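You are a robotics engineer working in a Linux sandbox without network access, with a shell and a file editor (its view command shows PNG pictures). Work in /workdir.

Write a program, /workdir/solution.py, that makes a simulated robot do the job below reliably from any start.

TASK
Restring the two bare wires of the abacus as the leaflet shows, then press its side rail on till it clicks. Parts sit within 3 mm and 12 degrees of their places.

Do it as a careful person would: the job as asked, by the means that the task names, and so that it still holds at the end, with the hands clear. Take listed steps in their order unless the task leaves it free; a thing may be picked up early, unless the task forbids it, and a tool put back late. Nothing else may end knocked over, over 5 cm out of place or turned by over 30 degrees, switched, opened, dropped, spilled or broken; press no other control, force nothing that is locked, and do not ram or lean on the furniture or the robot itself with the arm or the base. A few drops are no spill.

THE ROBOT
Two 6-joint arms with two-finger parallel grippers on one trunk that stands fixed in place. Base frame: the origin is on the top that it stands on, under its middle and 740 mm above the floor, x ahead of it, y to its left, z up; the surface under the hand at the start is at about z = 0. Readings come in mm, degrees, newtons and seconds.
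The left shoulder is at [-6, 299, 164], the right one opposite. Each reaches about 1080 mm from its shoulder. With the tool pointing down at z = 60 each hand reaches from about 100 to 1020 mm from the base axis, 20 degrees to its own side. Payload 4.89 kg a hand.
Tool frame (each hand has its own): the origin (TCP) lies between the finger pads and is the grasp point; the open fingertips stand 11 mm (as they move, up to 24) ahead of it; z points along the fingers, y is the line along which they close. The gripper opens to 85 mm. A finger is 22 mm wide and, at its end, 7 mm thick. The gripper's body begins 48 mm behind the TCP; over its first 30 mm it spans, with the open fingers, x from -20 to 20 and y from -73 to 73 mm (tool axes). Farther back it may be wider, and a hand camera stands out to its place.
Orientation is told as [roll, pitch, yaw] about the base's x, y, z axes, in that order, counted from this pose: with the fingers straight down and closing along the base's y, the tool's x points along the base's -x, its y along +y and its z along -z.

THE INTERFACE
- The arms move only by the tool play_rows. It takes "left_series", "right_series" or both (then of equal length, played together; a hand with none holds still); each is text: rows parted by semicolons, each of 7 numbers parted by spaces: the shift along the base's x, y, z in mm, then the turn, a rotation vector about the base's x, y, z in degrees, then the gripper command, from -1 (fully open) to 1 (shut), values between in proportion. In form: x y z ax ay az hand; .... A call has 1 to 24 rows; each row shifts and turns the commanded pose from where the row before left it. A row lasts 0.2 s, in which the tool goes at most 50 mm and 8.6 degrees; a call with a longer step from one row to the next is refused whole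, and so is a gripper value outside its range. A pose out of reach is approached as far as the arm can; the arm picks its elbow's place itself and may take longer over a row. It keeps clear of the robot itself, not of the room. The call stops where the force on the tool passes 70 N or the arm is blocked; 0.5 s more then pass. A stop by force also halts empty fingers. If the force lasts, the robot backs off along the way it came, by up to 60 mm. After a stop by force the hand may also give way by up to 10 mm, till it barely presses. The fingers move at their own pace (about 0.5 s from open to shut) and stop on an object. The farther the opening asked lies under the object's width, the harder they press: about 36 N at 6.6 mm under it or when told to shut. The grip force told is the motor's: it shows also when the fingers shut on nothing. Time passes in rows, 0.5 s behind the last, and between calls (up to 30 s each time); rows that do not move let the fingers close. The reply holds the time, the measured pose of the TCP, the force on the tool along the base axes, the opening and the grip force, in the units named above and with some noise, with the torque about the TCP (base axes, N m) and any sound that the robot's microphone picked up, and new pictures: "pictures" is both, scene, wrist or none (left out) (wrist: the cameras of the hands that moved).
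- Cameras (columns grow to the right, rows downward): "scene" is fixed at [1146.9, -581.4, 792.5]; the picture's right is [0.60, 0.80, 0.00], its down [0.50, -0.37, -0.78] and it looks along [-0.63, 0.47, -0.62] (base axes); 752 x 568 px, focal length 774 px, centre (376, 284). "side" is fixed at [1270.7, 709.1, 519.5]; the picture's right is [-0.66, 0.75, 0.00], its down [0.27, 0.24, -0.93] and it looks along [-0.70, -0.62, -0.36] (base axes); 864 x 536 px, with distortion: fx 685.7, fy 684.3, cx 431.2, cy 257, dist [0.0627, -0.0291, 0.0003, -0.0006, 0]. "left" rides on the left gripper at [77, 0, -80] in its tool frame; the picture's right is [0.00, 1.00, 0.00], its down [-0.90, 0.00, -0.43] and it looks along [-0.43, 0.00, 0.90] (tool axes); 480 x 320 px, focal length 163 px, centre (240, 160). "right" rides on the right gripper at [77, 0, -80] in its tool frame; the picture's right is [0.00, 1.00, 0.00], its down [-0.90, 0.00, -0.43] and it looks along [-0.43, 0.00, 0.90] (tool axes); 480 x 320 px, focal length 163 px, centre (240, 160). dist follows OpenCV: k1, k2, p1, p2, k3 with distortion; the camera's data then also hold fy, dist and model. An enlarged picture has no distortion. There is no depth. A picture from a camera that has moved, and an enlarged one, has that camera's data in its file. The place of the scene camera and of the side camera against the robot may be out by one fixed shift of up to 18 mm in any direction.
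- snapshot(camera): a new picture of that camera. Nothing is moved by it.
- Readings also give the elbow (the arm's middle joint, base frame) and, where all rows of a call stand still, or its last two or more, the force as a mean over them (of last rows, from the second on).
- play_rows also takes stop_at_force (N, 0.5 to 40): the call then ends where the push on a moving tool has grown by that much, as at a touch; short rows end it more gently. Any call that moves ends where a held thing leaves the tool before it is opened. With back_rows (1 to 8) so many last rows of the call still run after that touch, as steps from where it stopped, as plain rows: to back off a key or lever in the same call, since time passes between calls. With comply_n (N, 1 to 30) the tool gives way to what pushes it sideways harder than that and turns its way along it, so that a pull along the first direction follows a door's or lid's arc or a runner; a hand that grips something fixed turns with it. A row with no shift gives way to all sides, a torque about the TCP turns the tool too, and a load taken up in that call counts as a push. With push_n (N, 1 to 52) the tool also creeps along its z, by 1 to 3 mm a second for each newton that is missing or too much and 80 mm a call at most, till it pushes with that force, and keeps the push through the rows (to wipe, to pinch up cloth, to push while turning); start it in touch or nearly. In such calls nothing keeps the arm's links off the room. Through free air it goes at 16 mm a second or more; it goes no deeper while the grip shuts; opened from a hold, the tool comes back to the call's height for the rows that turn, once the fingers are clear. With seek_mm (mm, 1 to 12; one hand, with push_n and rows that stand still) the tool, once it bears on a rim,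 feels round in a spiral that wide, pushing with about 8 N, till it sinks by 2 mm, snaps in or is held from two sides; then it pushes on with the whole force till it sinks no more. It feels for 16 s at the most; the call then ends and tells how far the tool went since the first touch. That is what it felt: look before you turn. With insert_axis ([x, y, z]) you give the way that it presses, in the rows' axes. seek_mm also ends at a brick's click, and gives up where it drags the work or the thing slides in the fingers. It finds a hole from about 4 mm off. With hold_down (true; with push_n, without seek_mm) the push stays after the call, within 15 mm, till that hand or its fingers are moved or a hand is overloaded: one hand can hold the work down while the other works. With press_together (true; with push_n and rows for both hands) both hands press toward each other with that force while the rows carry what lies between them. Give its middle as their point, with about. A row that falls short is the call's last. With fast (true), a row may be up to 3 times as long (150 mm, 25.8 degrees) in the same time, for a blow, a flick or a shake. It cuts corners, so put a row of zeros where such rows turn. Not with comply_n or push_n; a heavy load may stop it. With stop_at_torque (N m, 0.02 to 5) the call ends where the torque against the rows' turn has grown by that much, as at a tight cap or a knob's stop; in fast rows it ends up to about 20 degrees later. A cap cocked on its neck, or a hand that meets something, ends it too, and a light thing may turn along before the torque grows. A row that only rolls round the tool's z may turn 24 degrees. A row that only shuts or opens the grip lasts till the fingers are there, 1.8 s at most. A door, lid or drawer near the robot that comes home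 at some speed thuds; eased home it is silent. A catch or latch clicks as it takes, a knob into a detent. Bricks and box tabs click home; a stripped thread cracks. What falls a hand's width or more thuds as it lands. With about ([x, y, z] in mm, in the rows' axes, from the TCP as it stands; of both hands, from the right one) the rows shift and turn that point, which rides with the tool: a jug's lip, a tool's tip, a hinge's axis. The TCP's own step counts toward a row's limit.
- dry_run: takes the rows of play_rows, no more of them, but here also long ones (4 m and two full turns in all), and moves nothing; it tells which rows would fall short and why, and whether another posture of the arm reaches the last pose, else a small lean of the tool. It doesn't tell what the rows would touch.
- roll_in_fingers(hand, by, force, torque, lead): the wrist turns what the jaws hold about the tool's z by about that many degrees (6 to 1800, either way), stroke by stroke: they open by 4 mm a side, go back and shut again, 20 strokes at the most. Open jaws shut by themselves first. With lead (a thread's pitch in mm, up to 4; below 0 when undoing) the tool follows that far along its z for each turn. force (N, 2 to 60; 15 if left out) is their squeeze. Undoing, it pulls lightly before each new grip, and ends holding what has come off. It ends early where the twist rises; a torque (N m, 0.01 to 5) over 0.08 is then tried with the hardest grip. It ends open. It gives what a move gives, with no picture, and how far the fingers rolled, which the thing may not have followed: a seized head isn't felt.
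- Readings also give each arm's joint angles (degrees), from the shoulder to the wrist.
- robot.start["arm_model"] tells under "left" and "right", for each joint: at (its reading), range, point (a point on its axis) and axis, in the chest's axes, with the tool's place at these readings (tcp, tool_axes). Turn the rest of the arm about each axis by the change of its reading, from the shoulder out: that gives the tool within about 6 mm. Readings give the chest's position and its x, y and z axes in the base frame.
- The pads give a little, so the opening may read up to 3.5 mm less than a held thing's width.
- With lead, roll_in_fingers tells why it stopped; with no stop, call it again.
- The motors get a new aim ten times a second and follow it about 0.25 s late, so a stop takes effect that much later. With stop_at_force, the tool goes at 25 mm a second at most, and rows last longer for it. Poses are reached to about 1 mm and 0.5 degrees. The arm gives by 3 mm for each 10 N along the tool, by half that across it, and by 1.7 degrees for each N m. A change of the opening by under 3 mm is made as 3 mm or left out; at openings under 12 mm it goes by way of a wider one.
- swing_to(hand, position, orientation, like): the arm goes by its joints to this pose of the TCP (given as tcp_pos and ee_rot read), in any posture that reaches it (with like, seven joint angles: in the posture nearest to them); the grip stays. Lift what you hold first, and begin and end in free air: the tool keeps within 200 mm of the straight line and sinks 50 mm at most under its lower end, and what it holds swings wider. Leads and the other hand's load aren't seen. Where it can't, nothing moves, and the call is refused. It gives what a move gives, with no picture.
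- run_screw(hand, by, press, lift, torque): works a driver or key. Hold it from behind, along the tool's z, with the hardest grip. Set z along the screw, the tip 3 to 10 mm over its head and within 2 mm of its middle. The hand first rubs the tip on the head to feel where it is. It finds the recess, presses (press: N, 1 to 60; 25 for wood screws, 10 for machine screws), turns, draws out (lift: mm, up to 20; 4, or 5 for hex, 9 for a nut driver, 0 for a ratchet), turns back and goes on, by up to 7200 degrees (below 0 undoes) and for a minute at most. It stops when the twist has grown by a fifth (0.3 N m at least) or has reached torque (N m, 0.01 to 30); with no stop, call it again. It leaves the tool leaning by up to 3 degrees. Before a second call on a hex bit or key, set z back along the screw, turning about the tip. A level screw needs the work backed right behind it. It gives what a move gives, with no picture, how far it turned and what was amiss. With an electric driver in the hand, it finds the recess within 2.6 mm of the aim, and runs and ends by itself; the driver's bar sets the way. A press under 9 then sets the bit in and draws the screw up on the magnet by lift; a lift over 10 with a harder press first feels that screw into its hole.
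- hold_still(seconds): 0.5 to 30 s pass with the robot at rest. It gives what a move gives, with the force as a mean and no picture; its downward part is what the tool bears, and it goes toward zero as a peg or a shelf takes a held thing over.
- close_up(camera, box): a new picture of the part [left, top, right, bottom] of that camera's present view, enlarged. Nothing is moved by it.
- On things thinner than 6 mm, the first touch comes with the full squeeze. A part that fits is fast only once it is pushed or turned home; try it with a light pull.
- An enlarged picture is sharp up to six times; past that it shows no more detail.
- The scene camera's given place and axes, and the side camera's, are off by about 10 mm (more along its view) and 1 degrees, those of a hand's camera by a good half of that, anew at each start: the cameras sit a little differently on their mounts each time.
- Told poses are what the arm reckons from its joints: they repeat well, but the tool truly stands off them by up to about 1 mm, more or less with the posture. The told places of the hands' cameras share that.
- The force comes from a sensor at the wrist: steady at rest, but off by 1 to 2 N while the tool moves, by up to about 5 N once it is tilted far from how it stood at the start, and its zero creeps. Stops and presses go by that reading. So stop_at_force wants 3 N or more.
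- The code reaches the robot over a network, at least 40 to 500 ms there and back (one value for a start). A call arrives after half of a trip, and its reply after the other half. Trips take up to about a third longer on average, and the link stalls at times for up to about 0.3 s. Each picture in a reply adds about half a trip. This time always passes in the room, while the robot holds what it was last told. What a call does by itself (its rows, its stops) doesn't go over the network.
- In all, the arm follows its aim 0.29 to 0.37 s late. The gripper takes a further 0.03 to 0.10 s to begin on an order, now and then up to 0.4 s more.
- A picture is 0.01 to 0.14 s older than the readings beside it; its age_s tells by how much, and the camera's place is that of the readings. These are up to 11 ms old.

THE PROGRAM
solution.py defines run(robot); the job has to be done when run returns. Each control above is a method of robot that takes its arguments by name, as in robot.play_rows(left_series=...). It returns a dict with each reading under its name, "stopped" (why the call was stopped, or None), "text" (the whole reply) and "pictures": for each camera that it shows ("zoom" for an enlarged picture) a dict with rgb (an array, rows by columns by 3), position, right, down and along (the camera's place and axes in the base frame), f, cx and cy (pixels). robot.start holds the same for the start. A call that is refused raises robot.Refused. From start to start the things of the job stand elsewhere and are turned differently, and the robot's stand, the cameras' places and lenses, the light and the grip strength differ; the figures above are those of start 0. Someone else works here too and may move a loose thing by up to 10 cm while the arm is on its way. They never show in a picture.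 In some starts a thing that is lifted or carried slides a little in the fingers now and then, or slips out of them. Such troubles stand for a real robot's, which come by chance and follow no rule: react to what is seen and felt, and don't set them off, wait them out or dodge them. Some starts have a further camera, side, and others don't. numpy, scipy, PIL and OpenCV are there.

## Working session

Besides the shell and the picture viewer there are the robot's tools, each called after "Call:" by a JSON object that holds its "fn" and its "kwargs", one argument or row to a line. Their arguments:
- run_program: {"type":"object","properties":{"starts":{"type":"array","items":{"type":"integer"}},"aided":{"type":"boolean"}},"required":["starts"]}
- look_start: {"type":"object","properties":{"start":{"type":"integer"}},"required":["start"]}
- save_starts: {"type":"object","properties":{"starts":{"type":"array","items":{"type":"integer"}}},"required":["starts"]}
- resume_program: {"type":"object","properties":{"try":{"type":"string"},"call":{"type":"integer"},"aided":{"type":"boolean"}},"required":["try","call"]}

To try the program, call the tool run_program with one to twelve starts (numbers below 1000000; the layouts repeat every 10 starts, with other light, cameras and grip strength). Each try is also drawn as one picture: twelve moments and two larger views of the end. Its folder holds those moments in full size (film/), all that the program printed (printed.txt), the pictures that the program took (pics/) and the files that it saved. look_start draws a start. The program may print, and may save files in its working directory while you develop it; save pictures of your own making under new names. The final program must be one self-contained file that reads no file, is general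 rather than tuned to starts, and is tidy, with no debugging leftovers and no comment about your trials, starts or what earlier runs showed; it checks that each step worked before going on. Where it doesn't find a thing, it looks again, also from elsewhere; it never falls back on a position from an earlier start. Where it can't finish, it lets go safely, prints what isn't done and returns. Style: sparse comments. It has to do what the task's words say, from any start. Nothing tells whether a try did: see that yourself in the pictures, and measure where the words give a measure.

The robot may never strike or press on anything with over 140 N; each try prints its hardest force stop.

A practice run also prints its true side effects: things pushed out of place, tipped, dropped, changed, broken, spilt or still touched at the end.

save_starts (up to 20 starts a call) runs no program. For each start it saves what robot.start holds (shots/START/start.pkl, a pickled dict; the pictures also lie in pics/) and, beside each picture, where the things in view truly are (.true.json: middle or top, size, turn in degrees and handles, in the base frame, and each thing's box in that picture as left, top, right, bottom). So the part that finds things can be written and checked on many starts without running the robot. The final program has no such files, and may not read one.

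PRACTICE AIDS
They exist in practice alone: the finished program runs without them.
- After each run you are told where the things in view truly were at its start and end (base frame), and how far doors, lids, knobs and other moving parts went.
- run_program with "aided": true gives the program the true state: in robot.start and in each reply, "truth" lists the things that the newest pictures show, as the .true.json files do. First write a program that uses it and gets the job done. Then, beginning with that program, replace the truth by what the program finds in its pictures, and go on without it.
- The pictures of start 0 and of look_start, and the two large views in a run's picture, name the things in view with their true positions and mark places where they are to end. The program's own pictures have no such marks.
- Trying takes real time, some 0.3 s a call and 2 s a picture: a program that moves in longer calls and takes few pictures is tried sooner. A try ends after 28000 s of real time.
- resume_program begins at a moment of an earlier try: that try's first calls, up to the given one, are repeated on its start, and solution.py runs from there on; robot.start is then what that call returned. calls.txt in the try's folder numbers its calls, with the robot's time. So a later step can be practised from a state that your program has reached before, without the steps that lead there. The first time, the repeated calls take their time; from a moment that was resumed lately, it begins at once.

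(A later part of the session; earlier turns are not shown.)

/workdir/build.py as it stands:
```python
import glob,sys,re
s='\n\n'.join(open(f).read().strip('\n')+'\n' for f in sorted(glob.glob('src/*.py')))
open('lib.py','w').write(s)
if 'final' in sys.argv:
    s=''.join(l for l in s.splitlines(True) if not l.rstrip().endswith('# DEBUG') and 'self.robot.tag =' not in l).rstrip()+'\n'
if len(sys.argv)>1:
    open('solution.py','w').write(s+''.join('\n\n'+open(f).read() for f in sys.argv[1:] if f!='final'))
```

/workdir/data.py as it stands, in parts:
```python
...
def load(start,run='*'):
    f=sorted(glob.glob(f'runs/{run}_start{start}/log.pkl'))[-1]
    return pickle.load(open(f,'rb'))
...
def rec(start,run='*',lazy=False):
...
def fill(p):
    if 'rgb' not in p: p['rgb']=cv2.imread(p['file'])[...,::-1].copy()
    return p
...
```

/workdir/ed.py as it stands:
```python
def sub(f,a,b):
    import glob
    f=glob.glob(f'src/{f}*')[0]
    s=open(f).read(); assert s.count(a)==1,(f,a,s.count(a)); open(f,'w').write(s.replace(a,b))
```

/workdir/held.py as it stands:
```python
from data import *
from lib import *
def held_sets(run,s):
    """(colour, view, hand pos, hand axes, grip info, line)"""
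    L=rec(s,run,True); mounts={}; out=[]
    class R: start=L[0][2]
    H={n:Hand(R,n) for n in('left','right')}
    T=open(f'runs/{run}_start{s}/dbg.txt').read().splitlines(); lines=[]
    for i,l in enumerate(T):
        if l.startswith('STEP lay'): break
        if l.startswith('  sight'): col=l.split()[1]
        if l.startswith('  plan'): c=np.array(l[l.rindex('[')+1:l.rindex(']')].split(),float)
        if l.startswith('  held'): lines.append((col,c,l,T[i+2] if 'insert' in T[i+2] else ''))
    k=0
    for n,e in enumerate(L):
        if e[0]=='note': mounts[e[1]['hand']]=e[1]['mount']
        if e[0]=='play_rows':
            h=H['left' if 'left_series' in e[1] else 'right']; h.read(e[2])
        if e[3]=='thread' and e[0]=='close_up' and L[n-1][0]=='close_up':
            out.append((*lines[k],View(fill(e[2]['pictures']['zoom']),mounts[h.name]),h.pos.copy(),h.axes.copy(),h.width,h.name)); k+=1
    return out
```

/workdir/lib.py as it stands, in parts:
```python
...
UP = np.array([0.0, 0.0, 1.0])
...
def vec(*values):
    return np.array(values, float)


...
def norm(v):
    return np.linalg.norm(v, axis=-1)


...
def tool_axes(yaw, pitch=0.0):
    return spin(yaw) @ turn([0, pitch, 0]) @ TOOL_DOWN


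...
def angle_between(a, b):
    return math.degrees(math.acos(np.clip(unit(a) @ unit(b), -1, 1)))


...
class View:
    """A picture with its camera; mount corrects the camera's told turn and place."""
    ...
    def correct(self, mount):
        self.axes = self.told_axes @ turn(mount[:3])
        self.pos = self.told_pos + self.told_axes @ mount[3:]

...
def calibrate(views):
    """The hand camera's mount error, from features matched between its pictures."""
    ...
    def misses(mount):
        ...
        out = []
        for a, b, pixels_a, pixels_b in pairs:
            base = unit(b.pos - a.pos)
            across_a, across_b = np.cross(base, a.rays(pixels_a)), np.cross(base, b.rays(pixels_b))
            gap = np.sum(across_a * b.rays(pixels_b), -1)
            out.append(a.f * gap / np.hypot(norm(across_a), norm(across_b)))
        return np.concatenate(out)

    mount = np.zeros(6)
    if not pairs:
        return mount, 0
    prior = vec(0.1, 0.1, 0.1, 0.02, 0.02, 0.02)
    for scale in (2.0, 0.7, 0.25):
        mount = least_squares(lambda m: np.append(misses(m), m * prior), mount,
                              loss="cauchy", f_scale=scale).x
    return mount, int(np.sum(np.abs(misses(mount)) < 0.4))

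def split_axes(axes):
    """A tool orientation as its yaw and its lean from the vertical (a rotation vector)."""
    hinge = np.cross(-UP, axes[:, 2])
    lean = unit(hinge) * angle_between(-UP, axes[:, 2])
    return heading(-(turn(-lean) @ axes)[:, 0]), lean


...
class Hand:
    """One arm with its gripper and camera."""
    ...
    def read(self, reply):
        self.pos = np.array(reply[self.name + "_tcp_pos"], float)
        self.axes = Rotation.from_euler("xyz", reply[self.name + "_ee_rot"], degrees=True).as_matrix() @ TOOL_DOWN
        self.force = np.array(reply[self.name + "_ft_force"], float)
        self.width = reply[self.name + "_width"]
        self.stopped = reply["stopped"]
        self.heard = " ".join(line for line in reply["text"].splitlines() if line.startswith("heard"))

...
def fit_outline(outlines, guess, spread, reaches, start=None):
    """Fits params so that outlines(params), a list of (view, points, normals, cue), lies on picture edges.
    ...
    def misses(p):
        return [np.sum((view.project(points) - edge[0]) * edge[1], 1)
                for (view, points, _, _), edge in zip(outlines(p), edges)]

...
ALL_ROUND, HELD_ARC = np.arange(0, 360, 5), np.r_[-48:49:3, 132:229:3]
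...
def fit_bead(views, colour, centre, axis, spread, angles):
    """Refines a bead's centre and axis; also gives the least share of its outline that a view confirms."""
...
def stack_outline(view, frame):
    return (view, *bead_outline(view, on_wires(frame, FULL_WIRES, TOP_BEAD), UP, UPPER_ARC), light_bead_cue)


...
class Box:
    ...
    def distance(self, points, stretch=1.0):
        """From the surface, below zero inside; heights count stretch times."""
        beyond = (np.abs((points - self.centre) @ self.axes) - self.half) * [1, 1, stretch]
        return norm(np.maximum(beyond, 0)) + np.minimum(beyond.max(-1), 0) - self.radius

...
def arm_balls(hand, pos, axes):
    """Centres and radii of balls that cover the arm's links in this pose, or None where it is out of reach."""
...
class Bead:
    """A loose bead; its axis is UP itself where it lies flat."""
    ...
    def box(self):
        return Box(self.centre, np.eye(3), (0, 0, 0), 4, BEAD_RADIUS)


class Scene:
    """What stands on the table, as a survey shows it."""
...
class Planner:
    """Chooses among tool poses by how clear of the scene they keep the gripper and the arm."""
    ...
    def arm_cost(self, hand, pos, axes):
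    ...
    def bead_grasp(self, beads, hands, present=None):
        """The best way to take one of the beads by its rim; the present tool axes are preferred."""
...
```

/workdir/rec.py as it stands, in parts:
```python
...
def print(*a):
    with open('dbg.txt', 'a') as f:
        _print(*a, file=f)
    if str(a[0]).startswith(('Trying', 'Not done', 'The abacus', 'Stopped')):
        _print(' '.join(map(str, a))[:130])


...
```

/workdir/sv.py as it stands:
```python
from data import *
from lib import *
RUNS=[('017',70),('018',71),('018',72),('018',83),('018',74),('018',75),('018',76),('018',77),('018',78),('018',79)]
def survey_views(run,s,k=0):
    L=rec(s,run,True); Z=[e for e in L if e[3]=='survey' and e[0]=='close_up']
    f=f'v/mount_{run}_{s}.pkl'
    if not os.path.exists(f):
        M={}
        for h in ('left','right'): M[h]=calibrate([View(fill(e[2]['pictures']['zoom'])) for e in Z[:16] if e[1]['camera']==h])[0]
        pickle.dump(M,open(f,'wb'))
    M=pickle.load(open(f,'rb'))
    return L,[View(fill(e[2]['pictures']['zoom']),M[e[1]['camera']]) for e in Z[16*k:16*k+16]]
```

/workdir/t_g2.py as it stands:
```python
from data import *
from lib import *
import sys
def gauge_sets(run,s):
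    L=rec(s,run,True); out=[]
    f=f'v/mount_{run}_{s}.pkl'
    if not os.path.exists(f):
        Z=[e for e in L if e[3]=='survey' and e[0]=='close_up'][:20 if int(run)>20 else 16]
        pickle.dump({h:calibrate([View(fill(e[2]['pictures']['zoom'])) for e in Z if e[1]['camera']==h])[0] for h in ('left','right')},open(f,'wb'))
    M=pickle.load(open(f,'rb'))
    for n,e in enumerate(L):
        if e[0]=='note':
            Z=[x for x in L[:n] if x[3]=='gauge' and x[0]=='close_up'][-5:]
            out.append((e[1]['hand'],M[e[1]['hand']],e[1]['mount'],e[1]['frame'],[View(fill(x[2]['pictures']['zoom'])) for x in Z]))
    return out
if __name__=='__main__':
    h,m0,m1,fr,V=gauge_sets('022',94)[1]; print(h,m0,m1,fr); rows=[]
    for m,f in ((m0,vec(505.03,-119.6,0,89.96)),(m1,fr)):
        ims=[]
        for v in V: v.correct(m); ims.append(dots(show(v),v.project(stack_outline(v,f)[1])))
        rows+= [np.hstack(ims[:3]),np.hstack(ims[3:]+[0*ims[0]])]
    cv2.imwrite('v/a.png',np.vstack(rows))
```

```bash
cd /workdir && cat > t_g5.py <<'E'
from t_g2 import *
import lib,time,inspect
from multiprocessing import Pool
code=inspect.getsource(calibrate).replace('mount = np.zeros(6)','return misses')
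exec(code)
prior=vec(.1,.1,.1,.02,.02,.02)
def one(a):
    run,s=a; L=rec(s,run,True); out=[]
    Z=[e for e in L if e[3]=='survey' and e[0]=='close_up'][:20 if int(run)>20 else 16]
    G={e[1]['hand']:e[1]['mount'] for e in L if e[0]=='note'}
    for h in ('left','right'):
        W=[View(fill(e[2]['pictures']['zoom'])) for e in Z if e[1]['camera']==h]
        MI=calibrate(W); res=[]
        for scales in ((2,.7,.25),(.7,.25),(.25,),(5,2,.7,.25)):
            m=np.zeros(6)
            for sc in scales:
                r=least_squares(lambda m:np.append(MI(m),m*prior),m,loss='cauchy',f_scale=sc); m=r.x
            res.append((r.cost,m,(np.abs(MI(m))<.4).sum()))
        b=min(res,key=lambda x:x[0])
        out.append('%s %d %-5s dcost %s n %d/%d best %s  vs gauge %s'%(run,s,h,np.array([r[0]-b[0] for r in res]).round(1),b[2],len(MI(m)),b[1].round(1),(G[h]-b[1]).round(1) if h in G else ''))
    return '\n'.join(out)
if __name__=='__main__':
    with Pool(2) as p:
        for r in p.map(one,[('022',s) for s in range(90,100)]+[('018',s) for s in (71,72,83,74,75,76,77,78,79)]): print(r)
E
time python3 t_g5.py
```

```text
022 90 left  dcost [0. 0. 0. 0.] n 565/1795 best [-0.1 -0.4  0.1 -0.1 -3.2  3.5]  vs gauge [ 0.1 -0.   0.   0.1  1.4 -0.3]
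022 90 right dcost [0. 0. 0. 0.] n 1142/2034 best [-0.2  0.5 -0.1  2.9 -1.6  5.8]  vs gauge [-0.1 -0.1 -0.  -0.  -0.9  0.1]
022 91 left  dcost [0. 0. 0. 0.] n 691/1604 best [ 0.1 -0.3 -0.  -0.3  2.5 13.5]  vs gauge [ 0.  -0.  -0.1 -0.   0.2  0.3]
022 91 right dcost [0. 0. 0. 0.] n 1324/2368 best [ 0.2  0.7  0.  -4.   0.4  1.4]  vs gauge [ 0.  -0.1 -0.1  0.5 -0.1  0.3]
022 92 left  dcost [0. 0. 0. 0.] n 1726/3220 best [ 0.5 -0.4  0.7  6.5  0.5 -7.9]  vs gauge [ 0.1  0.  -0.1  0.5  1.6 -0.3]
022 92 right dcost [0. 0. 0. 0.] n 683/1937 best [-0.4 -0.5  0.1 -1.  -3.1  0.2]  vs gauge [-0.1  0.  -0.1 -0.1 -0.3  0.1]
022 93 left  dcost [0. 0. 0. 0.] n 1531/3067 best [-0.1 -0.2 -0.1  0.9 -0.3 -5.2]  vs gauge [ 0.1  0.1 -0.  -0.3  1.2  0.1]
022 93 right dcost [0. 0. 0. 0.] n 854/1731 best [-0.1 -0.4 -0.5  3.3 -3.2 -6.7]  vs gauge [-0.2 -0.1 -0.1  1.  -1.1  0.7]
022 94 left  dcost [8.8 8.8 0.  8.8] n 919/2627 best [-0.3 -0.2 -0.2 -4.5  2.9 -5.4]  vs gauge [ 0.3  1.5  0.4 -5.4  1.6 -0.1]
022 94 right dcost [0. 0. 0. 0.] n 685/1881 best [ 0.4 -0.1 -1.3 -0.3  4.3 -9.5]  vs gauge [-0.1 -0.   0.   0.2  0.3  0.5]
022 95 left  dcost [0. 0. 0. 0.] n 594/1818 best [ 0.  -0.   0.4  2.5 -5.1 -2.2]  vs gauge [ 0.2 -0.   0.   0.7  1.4 -0. ]
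022 95 right dcost [0. 0. 0. 0.] n 1156/2194 best [ 0.   0.1  0.5 -0.1 -2.4  9.9]  vs gauge [ 0.2 -0.1 -0.1  0.7  0.3  0.1]
022 96 left  dcost [0. 0. 0. 0.] n 949/1883 best [-0.5  0.5 -0.1  5.9 -5.1 13.7]  vs gauge [ 0.  -0.  -0.   0.5  0.4 -0.4]
022 96 right dcost [0. 0. 0. 0.] n 651/1831 best [ 0.2  0.7 -0.4  1.4  5.2 -5.2]  vs gauge [-0.1 -0.  -0.1  0.7  0.1  0.4]
022 97 left  dcost [0. 0. 0. 0.] n 895/2107 best [ 0.6  0.1 -0.1  1.   0.7 -1.1]  vs gauge 
022 97 right dcost [0. 0. 0. 0.] n 595/1648 best [-0.1  0.6  0.1 -3.  -1.5  4.4]  vs gauge [ 0.   0.  -0.2  0.4  0.   0.2]
022 98 left  dcost [0. 0. 0. 0.] n 636/1551 best [ 0.  -1.   0.2 -1.4  2.2  2.1]  vs gauge [-0.2  0.  -0.   0.  -0.1 -0.1]
022 98 right dcost [0. 0. 0. 0.] n 1759/3166 best [ 1.1  0.  -0.5  7.  14.1  1.2]  vs gauge 
022 99 left  dcost [0. 0. 0. 0.] n 1417/3068 best [-0.8  0.4 -0.5 -3.7 -1.8 -0.4]  vs gauge [-0.1  0.  -0.   0.4  1.1 -0.4]
022 99 right dcost [0. 0. 0. 0.] n 614/1791 best [-0.3  0.4  0.2 -0.6  0.6  0.8]  vs gauge [-0.1 -0.1 -0.1  0.9 -0.6  0.3]
018 71 left  dcost [0. 0. 0. 0.] n 375/889 best [-0.3 -0.2 -0.1 -3.9 -4.8  2.5]  vs gauge [ 0.1  0.2 -0.1 -0.   1.3  0.1]
018 71 right dcost [0. 0. 0. 0.] n 551/1066 best [-0.3 -0.5  0.2 -2.  -3.7  5.2]  vs gauge [-0.1  0.1 -0.1  0.  -0.6  0. ]
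018 72 left  dcost [ 0.   0.   0.  41.6] n 699/1612 best [ 0.1  0.2  0.3  4.9 -2.5  7.6]  vs gauge [ 0.1  0.  -0.  -0.9  0.   0.3]
018 72 right dcost [0. 0. 0. 0.] n 539/1085 best [0.3 0.4 0.4 4.8 3.2 9.4]  vs gauge [ 0.1 -0.1 -0.1  0.  -0.   0. ]
018 83 left  dcost [0. 0. 0. 0.] n 704/1335 best [-0.7 -0.5 -0.6  0.7 -1.6 17. ]  vs gauge [-0.1 -0.1  0.  -0.2 -0.6 -0.5]
018 83 right dcost [0. 0. 0. 0.] n 490/1133 best [-0.3  0.1  0.1  4.5 -0.6 -1.4]  vs gauge [ 0.2 -0.1  0.1 -0.5  1.   0.1]
018 74 left  dcost [0. 0. 0. 0.] n 798/1657 best [-0.1  0.3 -0.  -1.3  2.4 -1.6]  vs gauge [ 0.1 -0.1  0.1  0.3  0.4  0.6]
018 74 right dcost [0. 0. 0. 0.] n 440/849 best [ 0.3 -0.3  0.1 -6.4 -1.5 11.1]  vs gauge [-0.1 -0.   0.1  0.1  0.2 -0.3]
018 75 left  dcost [0. 0. 0. 0.] n 434/1295 best [ 0.3 -0.3 -0.1  0.7  3.6  3.4]  vs gauge [ 0.   0.1  0.1 -0.2  1.2  0.4]
018 75 right dcost [0. 0. 0. 0.] n 632/1210 best [ 0.6 -0.6 -0.5 -1.7 -3.9 -4.6]  vs gauge [-0.2  0.1  0.  -0.4 -0.7  0.7]
018 76 left  dcost [0. 0. 0. 0.] n 672/1474 best [ 0.4 -0.1  0.2  6.2 -4.1 -0.1]  vs gauge 
018 76 right dcost [0. 0. 0. 0.] n 405/1122 best [-0.1 -0.2  0.4  0.   3.2  1.9]  vs gauge [ 0.3 -0.1 -0.1 -1.1  0.8  0.5]
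018 77 left  dcost [0. 0. 0. 0.] n 695/1628 best [-0.5  0.   0.3 -0.2 -3.7 -0.1]  vs gauge 
018 77 right dcost [0. 0. 0. 0.] n 318/898 best [ 0.1 -0.5 -0.4 -0.5  3.9 -7.2]  vs gauge [ 0.1  0.1  0.  -0.7 -0.6 -0.2]
018 78 left  dcost [0. 0. 0. 0.] n 449/943 best [ 0.1  0.9  0.2 -0.5  1.6 -6.5]  vs gauge [ 0.1 -0.2  0.   1.   0.5  0. ]
018 78 right dcost [0. 0. 0. 0.] n 619/1155 best [  0.2  -0.2   0.4  -1.2  -0.1 -16.6]  vs gauge 
018 79 left  dcost [ 0.   0.   0.  33.2] n 688/1296 best [ 0.3  0.  -0.1 -2.4 -2.4  1.6]  vs gauge 
018 79 right dcost [0. 0. 0. 0.] n 341/928 best [ 0.6  0.   0.3 -1.4 -7.7  0.9]  vs gauge [-0.  -0.1 -0.1  0.8  0.2 -0.3]
real	1m44.303s
user	3m21.881s
sys	0m0.665s
```

```bash
cd /workdir && cat > t_g6.py <<'E'
from t_g2 import *
from multiprocessing import Pool
def gfit(V,m,frame,spread=[0.3]*3+[2.5]*3+[5,5,.15,3],reaches=(14,8,4,2,2)):
    def outlines(p):
        for view in V: view.correct(p[:6])
        return [stack_outline(view,p[6:]) for view in V]
    return fit_outline(outlines,[*m,*frame],spread,reaches)
LO=[1]*3+[8]*3+[5,5,.15,3]; RE=(30,20,14,8,4,2,2)
def one(s):
    out=[]; rng=np.random.default_rng(s)
    for h,m0,m1,fr,V in gauge_sets('022',s):
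        f=fr*[1,1,0,1]+[2,-2,0,.5]
        a,sa=gfit(V,np.zeros(6),f,LO,RE); b,sb=gfit(V,m0,f,LO,RE); c,sc=gfit(V,m0,f)
        ok=0
        for k in range(6):
            d=rng.normal(size=6)*[.8,.8,.5,6,6,5]
            e,se=gfit(V,m0+d,f,LO,RE); ok+=se.mean()>.8
        out.append('%d %-5s std %.2f zero %.2f %s sift %.2f %s perturbed ok %d/6'%(s,h,sc.mean(),sa.mean(),(a[:6]-m1).round(1),sb.mean(),(b[:6]-m1).round(1),ok))
    return '\n'.join(out)
if __name__=='__main__':
    with Pool(2) as p:
        for r in p.map(one,range(90,100)): print(r)
E
time python3 t_g6.py
```

```text
90 right std 0.93 zero 0.93 [-0.  -0.1  0.   0.3 -0.2  0. ] sift 0.93 [-0.1 -0.1 -0.   0.2 -0.2  0. ] perturbed ok 6/6
90 left  std 0.83 zero 0.84 [ 0.1 -0.1  0.1  0.1  0.4  0.1] sift 0.85 [ 0.1 -0.1  0.2  0.2  0.3  0.1] perturbed ok 4/6
91 right std 0.94 zero 0.94 [-0.  -0.1 -0.1  0.4 -0.1 -0. ] sift 0.94 [-0.  -0.1 -0.1  0.2 -0.  -0. ] perturbed ok 6/6
91 left  std 0.92 zero 0.92 [ 0.   0.1 -0.2 -0.1  0.  -0. ] sift 0.92 [ 0.   0.  -0.2 -0.   0.   0. ] perturbed ok 3/6
92 right std 0.95 zero 0.95 [-0.   0.1 -0.2 -0.2 -0.  -0. ] sift 0.95 [-0.   0.  -0.1 -0.1 -0.1  0. ] perturbed ok 5/6
92 left  std 0.92 zero 0.92 [ 0.   0.1 -0.3 -0.2  0.1  0. ] sift 0.92 [ 0.1  0.  -0.2 -0.1  0.3  0. ] perturbed ok 6/6
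93 right std 0.96 zero 0.96 [-0.1 -0.  -0.   0.1 -0.3  0. ] sift 0.96 [-0.1 -0.  -0.1  0.1 -0.3  0. ] perturbed ok 5/6
93 left  std 0.94 zero 0.93 [ 0.1  0.2 -0.3 -0.6  0.4  0.1] sift 0.94 [ 0.1  0.2 -0.3 -0.5  0.4  0.1] perturbed ok 4/6
94 right std 0.98 zero 0.98 [-0.  -0.1  0.3  0.1 -0.1  0. ] sift 0.98 [-0.  -0.   0.1  0.1 -0.1  0. ] perturbed ok 4/6
94 left  std 0.63 zero 0.90 [ 0.  -1.5 -0.2  5.3  0.1 -0. ] sift 0.89 [ 0.  -1.3 -0.3  4.8  0.1 -0.1] perturbed ok 5/6
95 right std 0.93 zero 0.93 [ 0.1  0.  -0.3  0.   0.2  0. ] sift 0.93 [ 0.1  0.  -0.2  0.   0.2  0. ] perturbed ok 6/6
95 left  std 0.92 zero 0.94 [ 0.1 -0.  -0.   0.   0.4  0. ] sift 0.93 [ 0.1 -0.   0.1  0.1  0.4  0. ] perturbed ok 4/6
96 right std 0.98 zero 0.97 [-0.  -0.  -0.1  0.1 -0.1  0. ] sift 0.97 [-0.   0.  -0.2  0.  -0.1  0. ] perturbed ok 5/6
96 left  std 0.95 zero 0.95 [ 0.  -0.   0.   0.1  0.2 -0. ] sift 0.95 [ 0.  -0.  -0.   0.   0.1  0. ] perturbed ok 6/6
97 right std 0.95 zero 0.95 [ 0.   0.  -0.2 -0.   0.1 -0. ] sift 0.95 [ 0.   0.1 -0.2 -0.1  0.1  0. ] perturbed ok 5/6
98 left  std 0.93 zero 0.95 [-0.1  0.1 -0.2 -0.3 -0.3 -0.1] sift 0.94 [-0.1  0.  -0.1 -0.1 -0.3 -0. ] perturbed ok 6/6
99 right std 0.94 zero 0.95 [-0.1 -0.1 -0.1  0.4 -0.2 -0. ] sift 0.94 [-0.1 -0.1 -0.1  0.3 -0.2  0. ] perturbed ok 4/6
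99 left  std 0.91 zero 0.91 [ 0.  -0.1  0.1  0.2  0.2  0. ] sift 0.92 [-0.   0.  -0.1 -0.  -0.  -0. ] perturbed ok 4/6
real	0m15.805s
user	0m27.424s
sys	0m0.273s
```

```bash
cd /workdir && cat > e1.py <<'E'
from ed import sub
sub('10','''    mount = np.zeros(6)
    if not pairs:
        return mount, 0
    prior = vec(0.1, 0.1, 0.1, 0.02, 0.02, 0.02)
    for scale in (2.0, 0.7, 0.25):
        mount = least_squares(lambda m: np.append(misses(m), m * prior), mount,
                              loss="cauchy", f_scale=scale).x
    return mount, int(np.sum(np.abs(misses(mount)) < 0.4))''','''    def fit(scales):
        mount, prior = np.zeros(6), vec(0.1, 0.1, 0.1, 0.02, 0.02, 0.02)
        for scale in scales:
            mount = least_squares(lambda m: np.append(misses(m), m * prior), mount, loss="cauchy", f_scale=scale).x
        return mount, int(np.sum(np.abs(misses(mount)) < 0.4))

    if not pairs:
        return np.zeros(6), 0
    return max(fit([2, 0.7, 0.25]), fit([0.25]), key=lambda fitted: fitted[1])''')
sub('10','''"""The hand camera's mount error, from features matched between its pictures."""''','''"""The hand camera's mount error, from features matched between its pictures, and how many matches agree."""''')
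sub('60','''        p, shares = fit_outline(outlines, [*hand.mount, *frame], [0.3] * 3 + [2.5] * 3 + [5, 5, 0.15, 3], (14, 8, 4, 2, 2))
''','''        fits = [fit_outline(outlines, [*mount, *frame], [0.3 * slack] * 3 + [2.5 * slack] * 3 + [5, 5, 0.15, 3], reaches)
                for mount, slack, reaches in ((hand.mount, 1, (14, 8, 4, 2, 2)), (np.zeros(6), 3, (30, 20, 14, 8, 4, 2, 2)))]
        p, shares = max(fits, key=lambda fit: fit[1].mean())
''')
sub('60','''        if shares.mean() < 0.5:
            self.frames.clear()''','''        if shares.mean() < 0.55:
            self.frames.clear()''')
sub('60','''        bead.centre = fit_bead(views[-1:], bead.colour, centre, axis, (2, 2, 0.1, 1, 1), ALL_ROUND)[0]
        print("  sight", bead.colour, bead.centre.round(1), "tilt %.0f share %.2f" % (angle_between(axis * np.sign(axis[2]), UP), share))  # DEBUG
        bead.axis = axis
        return share > 0.45''','''        bead.centre, _, last_share = fit_bead(views[-1:], bead.colour, centre, axis, (2, 2, 0.1, 1, 1), ALL_ROUND)
        print("  sight", bead.colour, bead.centre.round(1), "tilt %.0f share %.2f last %.2f" % (angle_between(axis * np.sign(axis[2]), UP), share, last_share))  # DEBUG
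        bead.axis = axis
        return share > 0.45 or last_share > 0.65''')
E
python3 e1.py && python3 build.py && grep -n -B3 -A3 "not where" runs/022_start9[139]/dbg.txt | cut -c1-200
```

```text
runs/022_start91/dbg.txt-114-  sight light [487.1 285.4  16.1] tilt 0 share 1.00
runs/022_start91/dbg.txt-115-  raw [487.3 285.3  15.2] tilt 6
runs/022_start91/dbg.txt-116-  sight light [486.8 285.3  16. ] tilt 0 share 0.00
runs/022_start91/dbg.txt:117:Trying again: a bead is not where it was
runs/022_start91/dbg.txt-118-survey [5.04489159e+02 7.97476858e+01 3.44007500e-02 9.00359992e+01] 1.0 [508.  492.    0.  -52.2] 0.9 [('d', 624, 404, 0), ('d', 498, 242, 0), ('l', 658, -370, 0), ('l', 
runs/022_start91/dbg.txt-119-  count 0.04
runs/022_start91/dbg.txt-120-  raw [471.8 346.4  16.7] tilt 5
--
runs/022_start91/dbg.txt-157-  sight dark [496.6 241.6   5.5] tilt 43 share 0.99
runs/022_start91/dbg.txt-158-  raw [496.6 240.9   3.6] tilt 41
runs/022_start91/dbg.txt-159-  sight dark [496.8 241.    3.6] tilt 41 share 0.43
runs/022_start91/dbg.txt:160:Trying again: a bead is not where it was
runs/022_start91/dbg.txt-161-survey [5.04489159e+02 7.97476858e+01 3.44007500e-02 9.00359992e+01] 1.0 [508.  492.    0.  -52.2] 0.9 [('d', 496, 242, 0), ('l', 658, -370, 0), ('d', 486, 228, 2)]
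runs/022_start91/dbg.txt-162-  count 0.08
runs/022_start91/dbg.txt-163-  raw [496.5 241.6   5.2] tilt 18
--
runs/022_start93/dbg.txt-17-  sight light [ 494.2 -394.1   16.1] tilt 0 share 1.00
runs/022_start93/dbg.txt-18-  raw [ 490.8 -394.    28. ] tilt 2
runs/022_start93/dbg.txt-19-  sight light [ 490.7 -394.2   28. ] tilt 2 share 0.00
runs/022_start93/dbg.txt:20:Trying again: a bead is not where it was
runs/022_start93/dbg.txt-21-survey [ 5.04084936e+02 -1.19741442e+02 -3.61584101e-03  9.01226722e+01] 1.0 [542.  300.    0.  -16.8] 0.98 [('l', 498, -316, 0), ('l', 560, -338, 0), ('l', 626, -396, 0), 
runs/022_start93/dbg.txt-22-gauge left [ 0.09  0.09 -0.01 -0.34  1.22  0.12] [ 5.0517e+02 -1.2023e+02 -2.0000e-02  9.0070e+01] [0.99 0.88 0.87 0.91 1.  ]
runs/022_start93/dbg.txt-23-  count 0.0
--
runs/022_start93/dbg.txt-73-  sight dark [ 494.6 -451.4   16. ] tilt 0 share 1.00
runs/022_start93/dbg.txt-74-  raw [ 495.4 -450.7   13.8] tilt 1
runs/022_start93/dbg.txt-75-  sight dark [ 494.2 -450.6   16. ] tilt 0 share 0.36
runs/022_start93/dbg.txt:76:Trying again: a bead is not where it was
runs/022_start93/dbg.txt-77-survey [ 5.04236780e+02 -1.19316057e+02 -1.07569391e-02  9.01101486e+01] 1.0 [542.  300.    0.  -16.8] 0.98 [('l', 498, -316, 0), ('l', 626, -396, 0), ('l', 620, -200, 0), 
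runs/022_start93/dbg.txt-78-  count 0.0
runs/022_start93/dbg.txt-79-  raw [599.8  56.1  14.8] tilt 5
--
runs/022_start99/dbg.txt-53-  sight dark [ 494.7 -452.3   16. ] tilt 0 share 1.00
runs/022_start99/dbg.txt-54-  raw [ 494.6 -451.7   17.1] tilt 3
runs/022_start99/dbg.txt-55-  sight dark [ 495.1 -451.7   16. ] tilt 0 share 0.40
runs/022_start99/dbg.txt:56:Trying again: a bead is not where it was
runs/022_start99/dbg.txt-57-survey [ 5.05601214e+02 -1.19426159e+02  3.12489542e-02  9.00223608e+01] 1.0 [508.  316.    0.   70.8] 0.85 [('d', 600, 28, 0), ('l', 626, -398, 0), ('l', 666, -474, 0), ('
runs/022_start99/dbg.txt-58-gauge left [-0.06  0.02 -0.01  0.42  1.1  -0.42] [ 5.0582e+02 -1.1910e+02 -3.0000e-02  9.0040e+01] [0.96 0.86 0.93 0.88 0.94]
runs/022_start99/dbg.txt-59-  count 0.0
--
runs/022_start99/dbg.txt-145-  sight dark [623.3 154.8  16. ] tilt 0 share 1.00
runs/022_start99/dbg.txt-146-  raw [626.2 154.8   4.9] tilt 1
runs/022_start99/dbg.txt-147-  sight dark [625.4 154.8   6. ] tilt 0 share 0.01
runs/022_start99/dbg.txt:148:Trying again: a bead is not where it was
runs/022_start99/dbg.txt-149-survey [ 5.05290307e+02 -1.19946228e+02  2.37963930e-02  9.00411967e+01] 1.0 [510.  318.    0.   71.4] 0.85 [('d', 494, -450, 0), ('d', 628, 248, 0), ('l', 704, 28, 0), ('
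runs/022_start99/dbg.txt-150-  count 0.04
runs/022_start99/dbg.txt-151-  raw [628.7 246.9  14.2] tilt 5
```

```bash
cd /workdir && grep -n -B12 -A8 "insert False" runs/022_start9[25]/dbg.txt | cut -c1-170 | sed 's/runs.022_start//; s/dbg.txt//'
```

```text
92/-95-survey [ 5.04597962e+02 -1.18542251e+02 -2.03799742e-03  9.01741605e+01] 1.0 [524. 222.   0.   0.] 0.84 [('l', 412, 304, 0), ('d', 598, 42, 0)
92/-96-gauge left [ 0.11  0.03 -0.08  0.54  1.6  -0.25] [ 5.0543e+02 -1.1880e+02 -3.0000e-02  9.0100e+01] [1.   0.74 0.92 0.99 0.95]
92/-97-  count 0.0
92/-98-  raw [ 701.7 -323.6    6. ] tilt 3
92/-99-  sight light [ 701.7 -323.6    6.1] tilt 0 share 1.00
92/-100-  raw [ 701.4 -323.6    6.9] tilt 2
92/-101-  sight light [ 701.9 -323.7    6.1] tilt 0 share 0.96
92/-102-  plan right 0 [ 0. -0.  0.] [ 0.   0.  19.3]
92/-103-  grip [-0.7 -0.4  0.4] 22.8 [ 0.2 -0.6  0.6]
92/-104-  wires [-0.06 -0.28  0.   -0.  ] [0.86 0.97]
92/-105-  held [-2.53 -0.   -0.03] [0.01 0.   0.  ] 0.91 22.4
92/-106-  settled [-0.09 -0.23  0.1 ]
92/:107:  insert False [ 0.5  0.  -7.3] [-0.3 -0.2  0.3] 22.4
92/-108-  wires [ 0.37  0.02  0.   -0.  ] [0.86 0.95]
92/-109-  held [-0.15  0.32 -0.03] [0.01 0.   0.  ] 0.94 22.4
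92/-110-  settled [-0.01  0.07  0.33]
92/:111:  insert False [ 0.4  0.  -7.7] [-0.2 -0.5  0.8] 22.4
92/-112-  wires [-0.04  0.12  0.    0.01] [0.85 0.97]
92/-113-  held [-0.01  0.13 -0.03] [0.01 0.   0.  ] 0.95 22.4
92/-114-  settled [ 0.03  0.17 -0.25]
92/-115-  insert True [ -0.3  -0.3 -18.8] [ 0.5 -0.8  0. ] 22.4
92/-116-  count 1.0
92/-117-STEP str 0 8
92/-118-  raw [487.3 153.8  16.7] tilt 5
92/-119-  sight light [487.5 153.8  16.1] tilt 0 share 1.00
--
95/-25-  insert True [ -0.1   0.5 -19.5] [0.4 0.  0.1] 24.4
95/-26-  count 1.0
95/-27-STEP str 0 2
95/-28-  raw [ 558.6 -138.6   16.7] tilt 4
95/-29-  sight light [ 558.8 -138.5   16.1] tilt 0 share 1.00
95/-30-  raw [ 558.2 -138.4   18.7] tilt 1
95/-31-  sight light [ 559.7 -138.3   16.1] tilt 0 share 0.90
95/-32-  plan right 0 [ 0. -0.  0.] [ 0.   0.  19.3]
95/-33-  grip [ 0.7 -0.7 -1.7] 24.4 [ 0.5 -0.4  0.2]
95/-34-  wires [-0.09  0.37  0.    0.02] [0.93 0.97]
95/-35-  held [-3.66 -0.29 -0.05] [ 0.  0. -0.] 0.67 22.4
95/-36-  settled [0.33 0.12 0.02]
95/:37:  insert False [ 0.3 -0.1 -8. ] [ 0.3 -0.3  0.9] 22.4
95/-38-  wires [ 0.04 -0.21 -0.   -0.01] [0.95 0.97]
95/-39-  held [-0.04  0.1  -0.05] [ 0.01  0.   -0.  ] 0.67 22.4
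95/-40-  settled [0.14 0.44 0.27]
95/:41:  insert False [ 0.3  0.3 -8.1] [ 0.2 -0.2  0.9] 22.4
95/-42-  wires [0.2  0.09 0.   0.02] [0.93 0.97]
95/-43-  held [-0.68 -0.14 -0.06] [ 0.01  0.   -0.  ] 0.62 22.4
95/-44-  settled [-0.29 -0.3  -0.28]
95/-45-  insert True [  1.1   0.4 -18.8] [ 0.8 -0.9  0.5] 22.4
95/-46-  count 1.0
95/-47-STEP str 0 3
95/-48-gauge left [ 0.22 -0.05  0.02  0.68  1.39 -0.03] [5.0605e+02 7.8480e+01 1.0000e-02 9.0030e+01] [0.99 0.8  0.88 1.   0.97]
95/-49-  raw [495.8 284.3  16.7] tilt 7
```

```bash
cd /workdir && cat odd.py && python3 odd.py 022 | grep leant | cut -c1-260; cat calls.py
```

```text
import sys,re
from data import *
known=re.compile(r'^(clock|left_|right_|chest|heard: (thud|snap)$|(left|right) joints allow|picture|pics|camera|$)')
for d in sorted(sum([glob.glob(f'runs/{a.zfill(3)}*') for a in sys.argv[1:]],[])):
    run,s=d[5:8],int(d.split('start')[1]); L=rec(s,run,True); seen={}
    for n,(m,k,r,t) in enumerate(L):
        if m!='play_rows': continue
        for l in r['text'].splitlines():
            if not known.match(l) and 'push on the' not in l and 'held thing left' not in l:
                key=(t,re.sub(r'-?\d+\.?\d*','#',l)[:60]); seen.setdefault(key,[]).append((n,l))
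    for (t,_),v in seen.items(): print(s,t,[n for n,_ in v][:8],v[0][1][:150])
95 pick [343] the left upper arm leant on something, up to 14 N
98 pick [324, 327] the left upper arm leant on something, up to 4 N
99 pick [351] the left upper arm leant on something, up to 7 N
import sys
from data import *
run,s=sys.argv[1].zfill(3),int(sys.argv[2]); a,b=(int(x) for x in sys.argv[3].split('-')) if len(sys.argv)>3 else (0,9999)
L=rec(s,run,True)
for n,(m,k,r,t) in enumerate(L):
    if a<=n<=b:
        if m=='play_rows':
            h='left' if 'left_series' in k else 'right'
            if len(sys.argv)>4 and not r['stopped']: continue
            print(n,t,h[0],k[h+'_series'].count(';')+1,r[h+'_tcp_pos'],r[h+'_ee_rot'],r[h+'_ft_force'],r[h+'_width'],(r['stopped'] or '')[:200],[l for l in r['text'].splitlines() if l.startswith('heard') or 'short' in l])
        elif m=='close_up' and len(sys.argv)<=4: print(n,t,'pic',os.path.basename(r['pictures']['zoom']['file']))
```

```bash
cd /workdir && python3 calls.py 22 99 345-358 | cut -c1-200; python3 calls.py 22 98 320-329 | cut -c1-200; python3 calls.py 22 95 338-345 | cut -c1-200; ls runs/022_start99 runs/022_start99/film
```

```text
345 count pic 384_zoom.png
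346 pick l 1 [425.6, -88.2, 230.4] [0.0, -15.1, 0.0] [1.2, 0.2, -0.7] 50.3  []
347 pick l 10 [627.8, 248.0, 230.3] [-0.1, 0.2, -0.1] [0.8, 0.0, 0.7] 33.2  []
348 pick pic 387_zoom.png
349 pick l 4 [627.5, 246.9, 80.1] [0.2, 0.0, 0.3] [1.0, -0.1, 0.2] 33.2  []
350 pick pic 389_zoom.png
351 pick l 15 [627.6, 246.8, 35.1] [0.3, -0.1, 0.4] [1.1, -0.4, 0.8] 33.2  []
352 pick l 1 [627.6, 246.8, 35.1] [0.3, -0.1, 0.4] [0.5, 0.0, 1.2] 24.0  []
353 pick l 5 [627.0, 246.5, 230.5] [0.3, -0.1, 0.4] [0.7, 0.1, -0.2] 24.0  []
354 thread l 14 [575.4, -88.1, 230.5] [0.2, -0.4, 0.0] [1.2, 0.7, 0.2] 24.0  []
355 thread l 3 [505.7, -87.9, 222.4] [0.1, -0.4, 0.0] [1.5, -0.5, -0.2] 24.0  []
356 thread pic 395_zoom.png
357 thread pic 396_zoom.png
358 thread l 1 [505.0, -88.6, 208.6] [0.2, -0.4, 0.0] [1.6, 0.5, 0.6] 24.0  []
320 pick l 1 [424.2, 161.1, 230.3] [-0.2, -15.3, 0.2] [0.5, -0.4, -1.3] 50.4  []
321 pick l 10 [680.5, 428.8, 230.0] [-0.1, 0.4, -0.2] [0.7, -0.4, 0.1] 33.2  []
322 pick pic 359_zoom.png
323 pick l 1 [680.3, 425.6, 229.6] [0.1, -0.3, 4.6] [-0.3, 0.5, -0.4] 33.2  []
324 pick l 4 [680.7, 426.7, 71.9] [0.1, 0.0, 4.2] [-0.3, -0.1, 1.0] 33.2  []
325 pick pic 363_zoom.png
326 pick l 1 [680.1, 425.8, 75.0] [0.1, -0.1, 4.2] [0.1, 0.3, 0.6] 33.2  []
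327 pick l 15 [679.7, 426.4, 29.6] [0.1, 0.0, 4.2] [0.0, -0.4, 1.3] 33.2  []
328 pick l 1 [679.7, 426.6, 29.8] [0.1, -0.1, 4.2] [0.0, -0.1, 0.6] 22.4  []
329 pick l 6 [679.2, 425.9, 230.5] [0.1, 0.0, 4.2] [1.1, 0.5, -1.0] 22.4  []
338 pick l 1 [426.2, 109.6, 229.8] [0.1, -15.2, -0.1] [-1.7, -0.6, -1.0] 49.7  []
339 pick l 12 [649.8, 528.5, 229.7] [-0.2, 0.1, -0.1] [-0.9, -0.8, 0.4] 32.8  []
340 pick pic 381_zoom.png
341 pick l 4 [648.9, 527.8, 70.4] [0.0, 0.1, -0.1] [-0.5, -0.1, 1.0] 32.8  []
342 pick pic 383_zoom.png
343 pick l 16 [649.2, 527.4, 25.8] [0.0, 0.0, -0.1] [-0.8, 0.3, 0.1] 32.8  []
344 pick l 1 [649.2, 527.4, 25.9] [0.0, 0.0, 0.5] [-1.1, 0.5, -0.2] 22.8  []
345 pick l 6 [649.0, 527.8, 230.2] [0.0, 0.1, 0.5] [-0.6, 0.0, 0.6] 22.8  []
runs/022_start99:
calls.txt
dbg.txt
film
film.png
pics
printed.txt
rec.pkl
solution.py

runs/022_start99/film:
00_0s.png
01_23s.png
02_80s.png
03_109s.png
04_141s.png
05_177s.png
06_222s.png
07_294s.png
08_368s.png
09_488s.png
10_624s.png
11_767s.png
```

```bash
cd /workdir && cat t_plan.py | head -40; cat t_s.py | head -30; grep -n "survey" runs/022_start99/dbg.txt | cut -c1-140
```

```text
from sv import *
import time,sys
for run,s in RUNS:
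    f=f'v/scene{s}.pkl'; L=rec(s,run,True)
    if not os.path.exists(f) or 'new' in sys.argv:
        pickle.dump(Scene(survey_views(run,s)[1],None,np.arange(-180,180,6)),open(f,'wb'))
    S=pickle.load(open(f,'rb'))
    for b in S.beads: b.axis=UP
    class R: start=L[0][2]
    H=[Hand(R,n) for n in('left','right')]; P=Planner(S,H); t=time.time()
    def gap(h,pos,ax):
        b=arm_balls(h,pos,ax); return round(min((box.distance(b[:,:3])-b[:,3]).min() for box in S.tall[1:3]))
    c=at_height(S.rail,20); h,_,pos,tool=P.rail_grasp(c,spin(S.rail[3]),{k:(k.name=='left')*.6 for k in H}); lp,la=lookout(c,split_axes(tool)[0])
    V=[P.vantage(h,lp,la,w*la[:,1]) for w in(1,-1)]
    print(s,'rail',S.rail.round(),h.name,round(split_axes(tool)[0]),((c-pos)@tool).round(),'gap',gap(h,pos,tool),gap(h,at_height(pos,250),tool),[(round((v-lp)@la[:,1]),gap(h,v,la)) for v in V],end='\n    ')
    for b in S.beads:
        if b.doubt<10:
            ch=P.bead_grasp([b],{h:0 for h in H})
            if ch is None: print('NONE',b.centre[:2],round(b.doubt),end=' ')
            elif gap(ch[0],*ch[2:])<15 or norm(split_axes(ch[3])[1])>1: print(ch[0].name[0],b.centre[:2],'yaw',round(split_axes(ch[3])[0]),'lean',round(norm(split_axes(ch[3])[1])),'gap',gap(ch[0],*ch[2:]),end='; ')
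    print('%.0fs'%(time.time()-t))
from held import *
from sv import RUNS
import lib,re
G=pickle.load(open('v/gauges.pkl','rb'))
def looks(run,s):
    L=rec(s,run,True); Z=[e for e in L if e[3]=='pick' and e[0]=='close_up']
    T=open(f'runs/{run}_start{s}/dbg.txt').read().splitlines(); out=[]; k=0
    for i,l in enumerate(T):
        if l.startswith('  sight'):
            e=Z[k]; k+=1
            if T[i+1].startswith('  plan') and 'tilt 0 ' in l:
                c=np.array(l[l.index('[')+1:l.index(']')].split(),float); h=e[1]['camera']
                out.append((l.split()[1],c,h,[View(fill(x[2]['pictures']['zoom']),G[run,s,h,'b'][:6]) for x in Z[k-2:k]]))
    assert k==len(Z)
    return out
def resid(view,col,c,arc):
    c,_,sh=fit_bead([view],col,c,UP,(3,3,0.01,0.01,0.01),arc)
    pts,nr=bead_outline(view,c,UP,arc); px,ac,st,seen=find_edges(view,pts,nr,6,BEAD_CUES[col])
    r=np.sum((px-view.project(pts))*ac,1)*norm(c-view.pos)/view.f; r[st<0.2]=np.nan
    return r,angle_between(view.pos-c,UP)
if __name__=='__main__':
    R={}; arc=np.arange(0,360,15)
    for run,s in RUNS[1:]:
        for col,c,h,V in looks(run,s):
            if abs(c[2]-16.05)>.3: continue
            for n,v in zip(('hover','low'),V): R.setdefault((n,col),[]).append(resid(v,col,c,arc))
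        for col,c,l,ins,view,pos,axes,w,h in held_sets(run,s):
            if abs(c[2]-19.3)>0.1: continue
            view.correct(G[run,s,h,'b'][:6]); R.setdefault(('held',col),[]).append(resid(view,col,pos+axes@c,arc))
    print(arc[:12])
2:survey [ 506. -120.    0.   90.] 0.81 [508.  316.    0.   70.8] 0.84 [('l', 494, -338, 0), ('l', 494, -396, 0), ('d', 494, -452, 0), ('d',
57:survey [ 5.05601214e+02 -1.19426159e+02  3.12489542e-02  9.00223608e+01] 1.0 [508.  316.    0.   70.8] 0.85 [('d', 600, 28, 0), ('l', 626
149:survey [ 5.05290307e+02 -1.19946228e+02  2.37963930e-02  9.00411967e+01] 1.0 [510.  318.    0.   71.4] 0.85 [('d', 494, -450, 0), ('d', 
```

View /workdir/runs/022_start99/film.png

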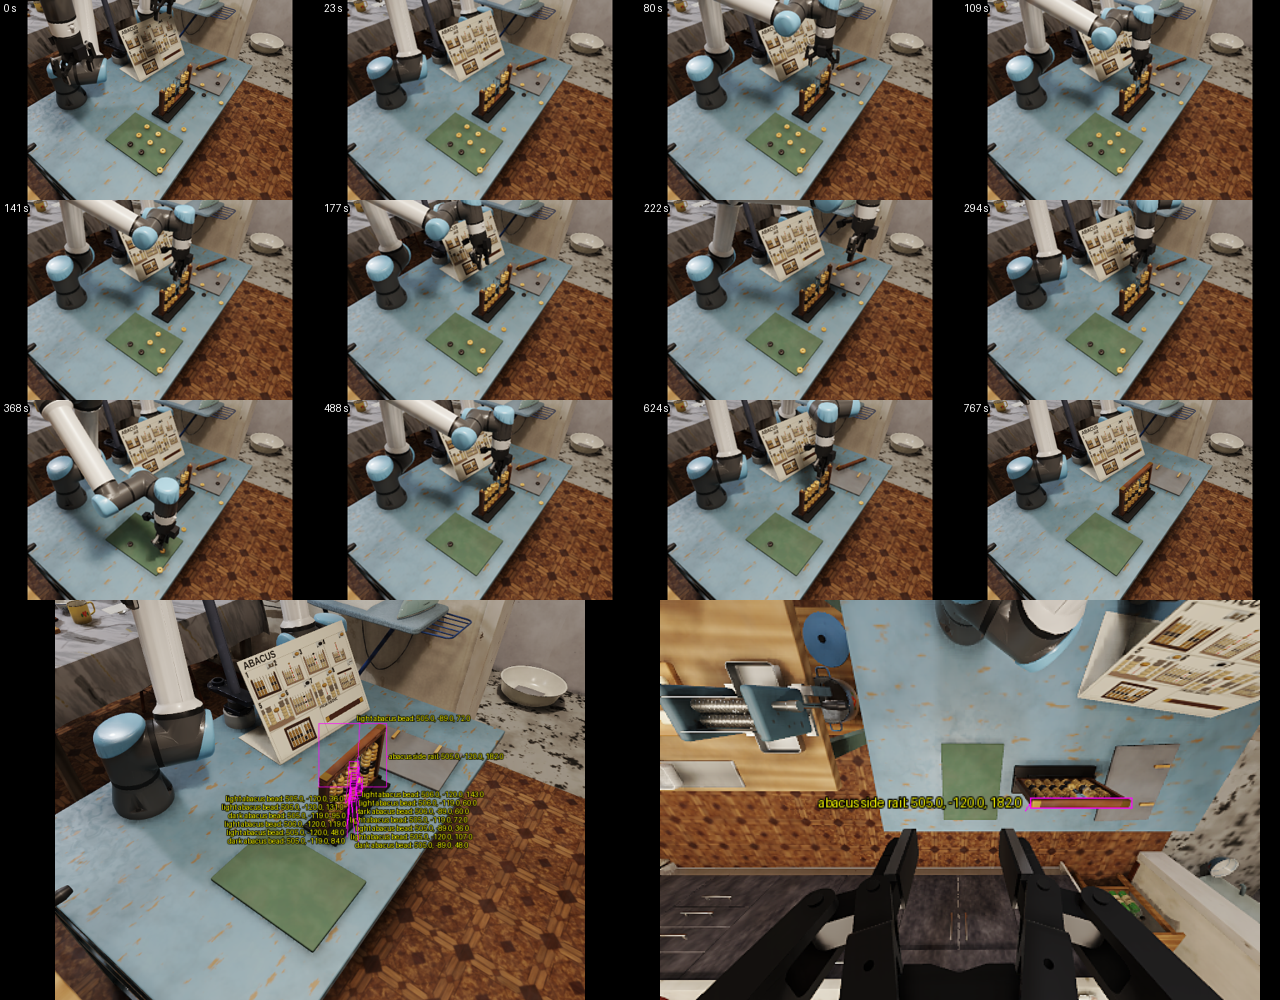

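```bash
cd /workdir && cat sv.py; cat > t_c.py <<'E'
from sv import *
import sys
for s,calls in ((99,[351]),(98,[324,327]),(95,[343])):
    L=rec(s,'022',True)
    Z=[e for e in L if e[3]=='survey' and e[0]=='close_up'][:20]
    M=pickle.load(open(f'v/mount_022_{s}.pkl','rb'))
    V=[View(fill(e[2]['pictures']['zoom']),M[e[1]['camera']]) for e in Z]
    S=Scene(V,None,np.arange(-180,180,6)); pickle.dump(S,open(f'v/scene{s}.pkl','wb'))
    class R: start=L[0][2]
    H=[Hand(R,n) for n in('left','right')]; P=Planner(S,H)
    def gap(h,pos,ax):
        b=arm_balls(h,pos,ax)
        return None if b is None else [round((box.distance(b[:,:3])-b[:,3]).min()) for box in S.tall[:3]]
    h=H[0]
    for n,e in enumerate(L):
        if e[0]=='play_rows' and 'left_series' in e[1]:
            h.read(e[2]); g=gap(h,h.pos,h.axes)
            if g and (min(g[1:])<12 or n in calls): print(s,n,e[3],h.pos.round(),g,'CONTACT' if n in calls else '')
    h.read(L[calls[-1]][2]); c=h.pos-19.3*UP
    b=Bead('light',c,0)
    S.beads=[x for x in S.beads if norm((x.centre-c)[:2])>15]
    for hh in H:
        ch=P.bead_grasp([b],{hh:0})
        print('  best',hh.name,ch and (round(split_axes(ch[3])[0]),split_axes(ch[3])[1].round(),gap(hh,*ch[2:]),round(P.arm_cost(hh,*ch[2:]),1)))
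        print('   ',[(p,gap(hh,c-tool_axes(0,p)@vec(0,0,19.3),tool_axes(0,p))) for p in (-28,-14,0,14,28)])
E
python3 t_c.py
```

```text
from data import *
from lib import *
RUNS=[('017',70),('018',71),('018',72),('018',83),('018',74),('018',75),('018',76),('018',77),('018',78),('018',79)]
def survey_views(run,s,k=0):
    L=rec(s,run,True); Z=[e for e in L if e[3]=='survey' and e[0]=='close_up']
    f=f'v/mount_{run}_{s}.pkl'
    if not os.path.exists(f):
        M={}
        for h in ('left','right'): M[h]=calibrate([View(fill(e[2]['pictures']['zoom'])) for e in Z[:16] if e[1]['camera']==h])[0]
        pickle.dump(M,open(f,'wb'))
    M=pickle.load(open(f,'rb'))
    return L,[View(fill(e[2]['pictures']['zoom']),M[e[1]['camera']]) for e in Z[16*k:16*k+16]]
99 349 pick [628. 247.  80.] [218, 6, 20] 
99 351 pick [628. 247.  35.] [213, -3, 12] CONTACT
99 352 pick [628. 247.  35.] [213, -3, 12] 
99 405 rail [522. 351. 235.] [344, 29, 2] 
99 414 rail [507. 295.  39.] [241, 9, 20] 
99 415 rail [508. 295.  39.] [241, 9, 20] 
  best left (0, array([ 0., -0.,  0.]), [214, -3, 12], np.float64(6.8))
    [(-28, [194, 0, 15]), (-14, [202, 4, 18]), (0, [214, -3, 12]), (14, [230, -18, -1]), (28, [253, -36, -17])]
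  best right (10, array([ 1., -7.,  0.]), [67, 48, 55], np.float64(2.9))
    [(-28, [28, 40, 59]), (-14, [54, 45, 57]), (0, [74, 46, 47]), (14, None), (28, None)]
98 284 pick [590. 393.  36.] [99, 10, 22] 
98 285 pick [590. 393.  36.] [99, 10, 22] 
98 324 pick [681. 427.  72.] [157, -6, 9] CONTACT
98 326 pick [680. 426.  75.] [158, -5, 9] 
98 327 pick [680. 426.  30.] [132, -14, 1] CONTACT
98 328 pick [680. 427.  30.] [132, -14, 1] 
98 362 rail [619. 498. 236.] [273, 10, 4] 
98 365 rail [528. 544. 229.] [289, 8, -19] 
98 366 rail [529. 544.  64.] [224, -11, -19] 
98 368 rail [528. 545.  28.] [210, -19, -20] 
98 369 rail [528. 545.  28.] [211, -19, -20] 
98 370 rail [528. 545. 250.] [288, 8, -20] 
  best left (0, array([ 0., -7.,  0.]), [117, -11, 4], np.float64(12.6))
    [(-28, [96, -16, -1]), (-14, [106, -10, 5]), (0, [133, -14, 1]), (14, [173, -27, -9]), (28, [220, -45, -24])]
  best right None
    [(-28, None), (-14, None), (0, None), (14, None), (28, None)]
95 339 pick [650. 528. 230.] [314, 10, 14] 
95 341 pick [649. 528.  70.] [262, -9, 5] 
95 343 pick [649. 527.  26.] [245, -17, -2] CONTACT
95 344 pick [649. 527.  26.] [245, -17, -2] 
95 345 pick [649. 528. 230.] [314, 10, 15] 
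  best left (70, array([ 7., -2.,  0.]), [219, -12, 3], np.float64(12.7))
    [(-28, [230, -25, -10]), (-14, [233, -17, -3]), (0, [245, -17, -2]), (14, [268, -25, -9]), (28, [269, -41, -22])]
  best right None
    [(-28, None), (-14, None), (0, None), (14, None), (28, None)]
```

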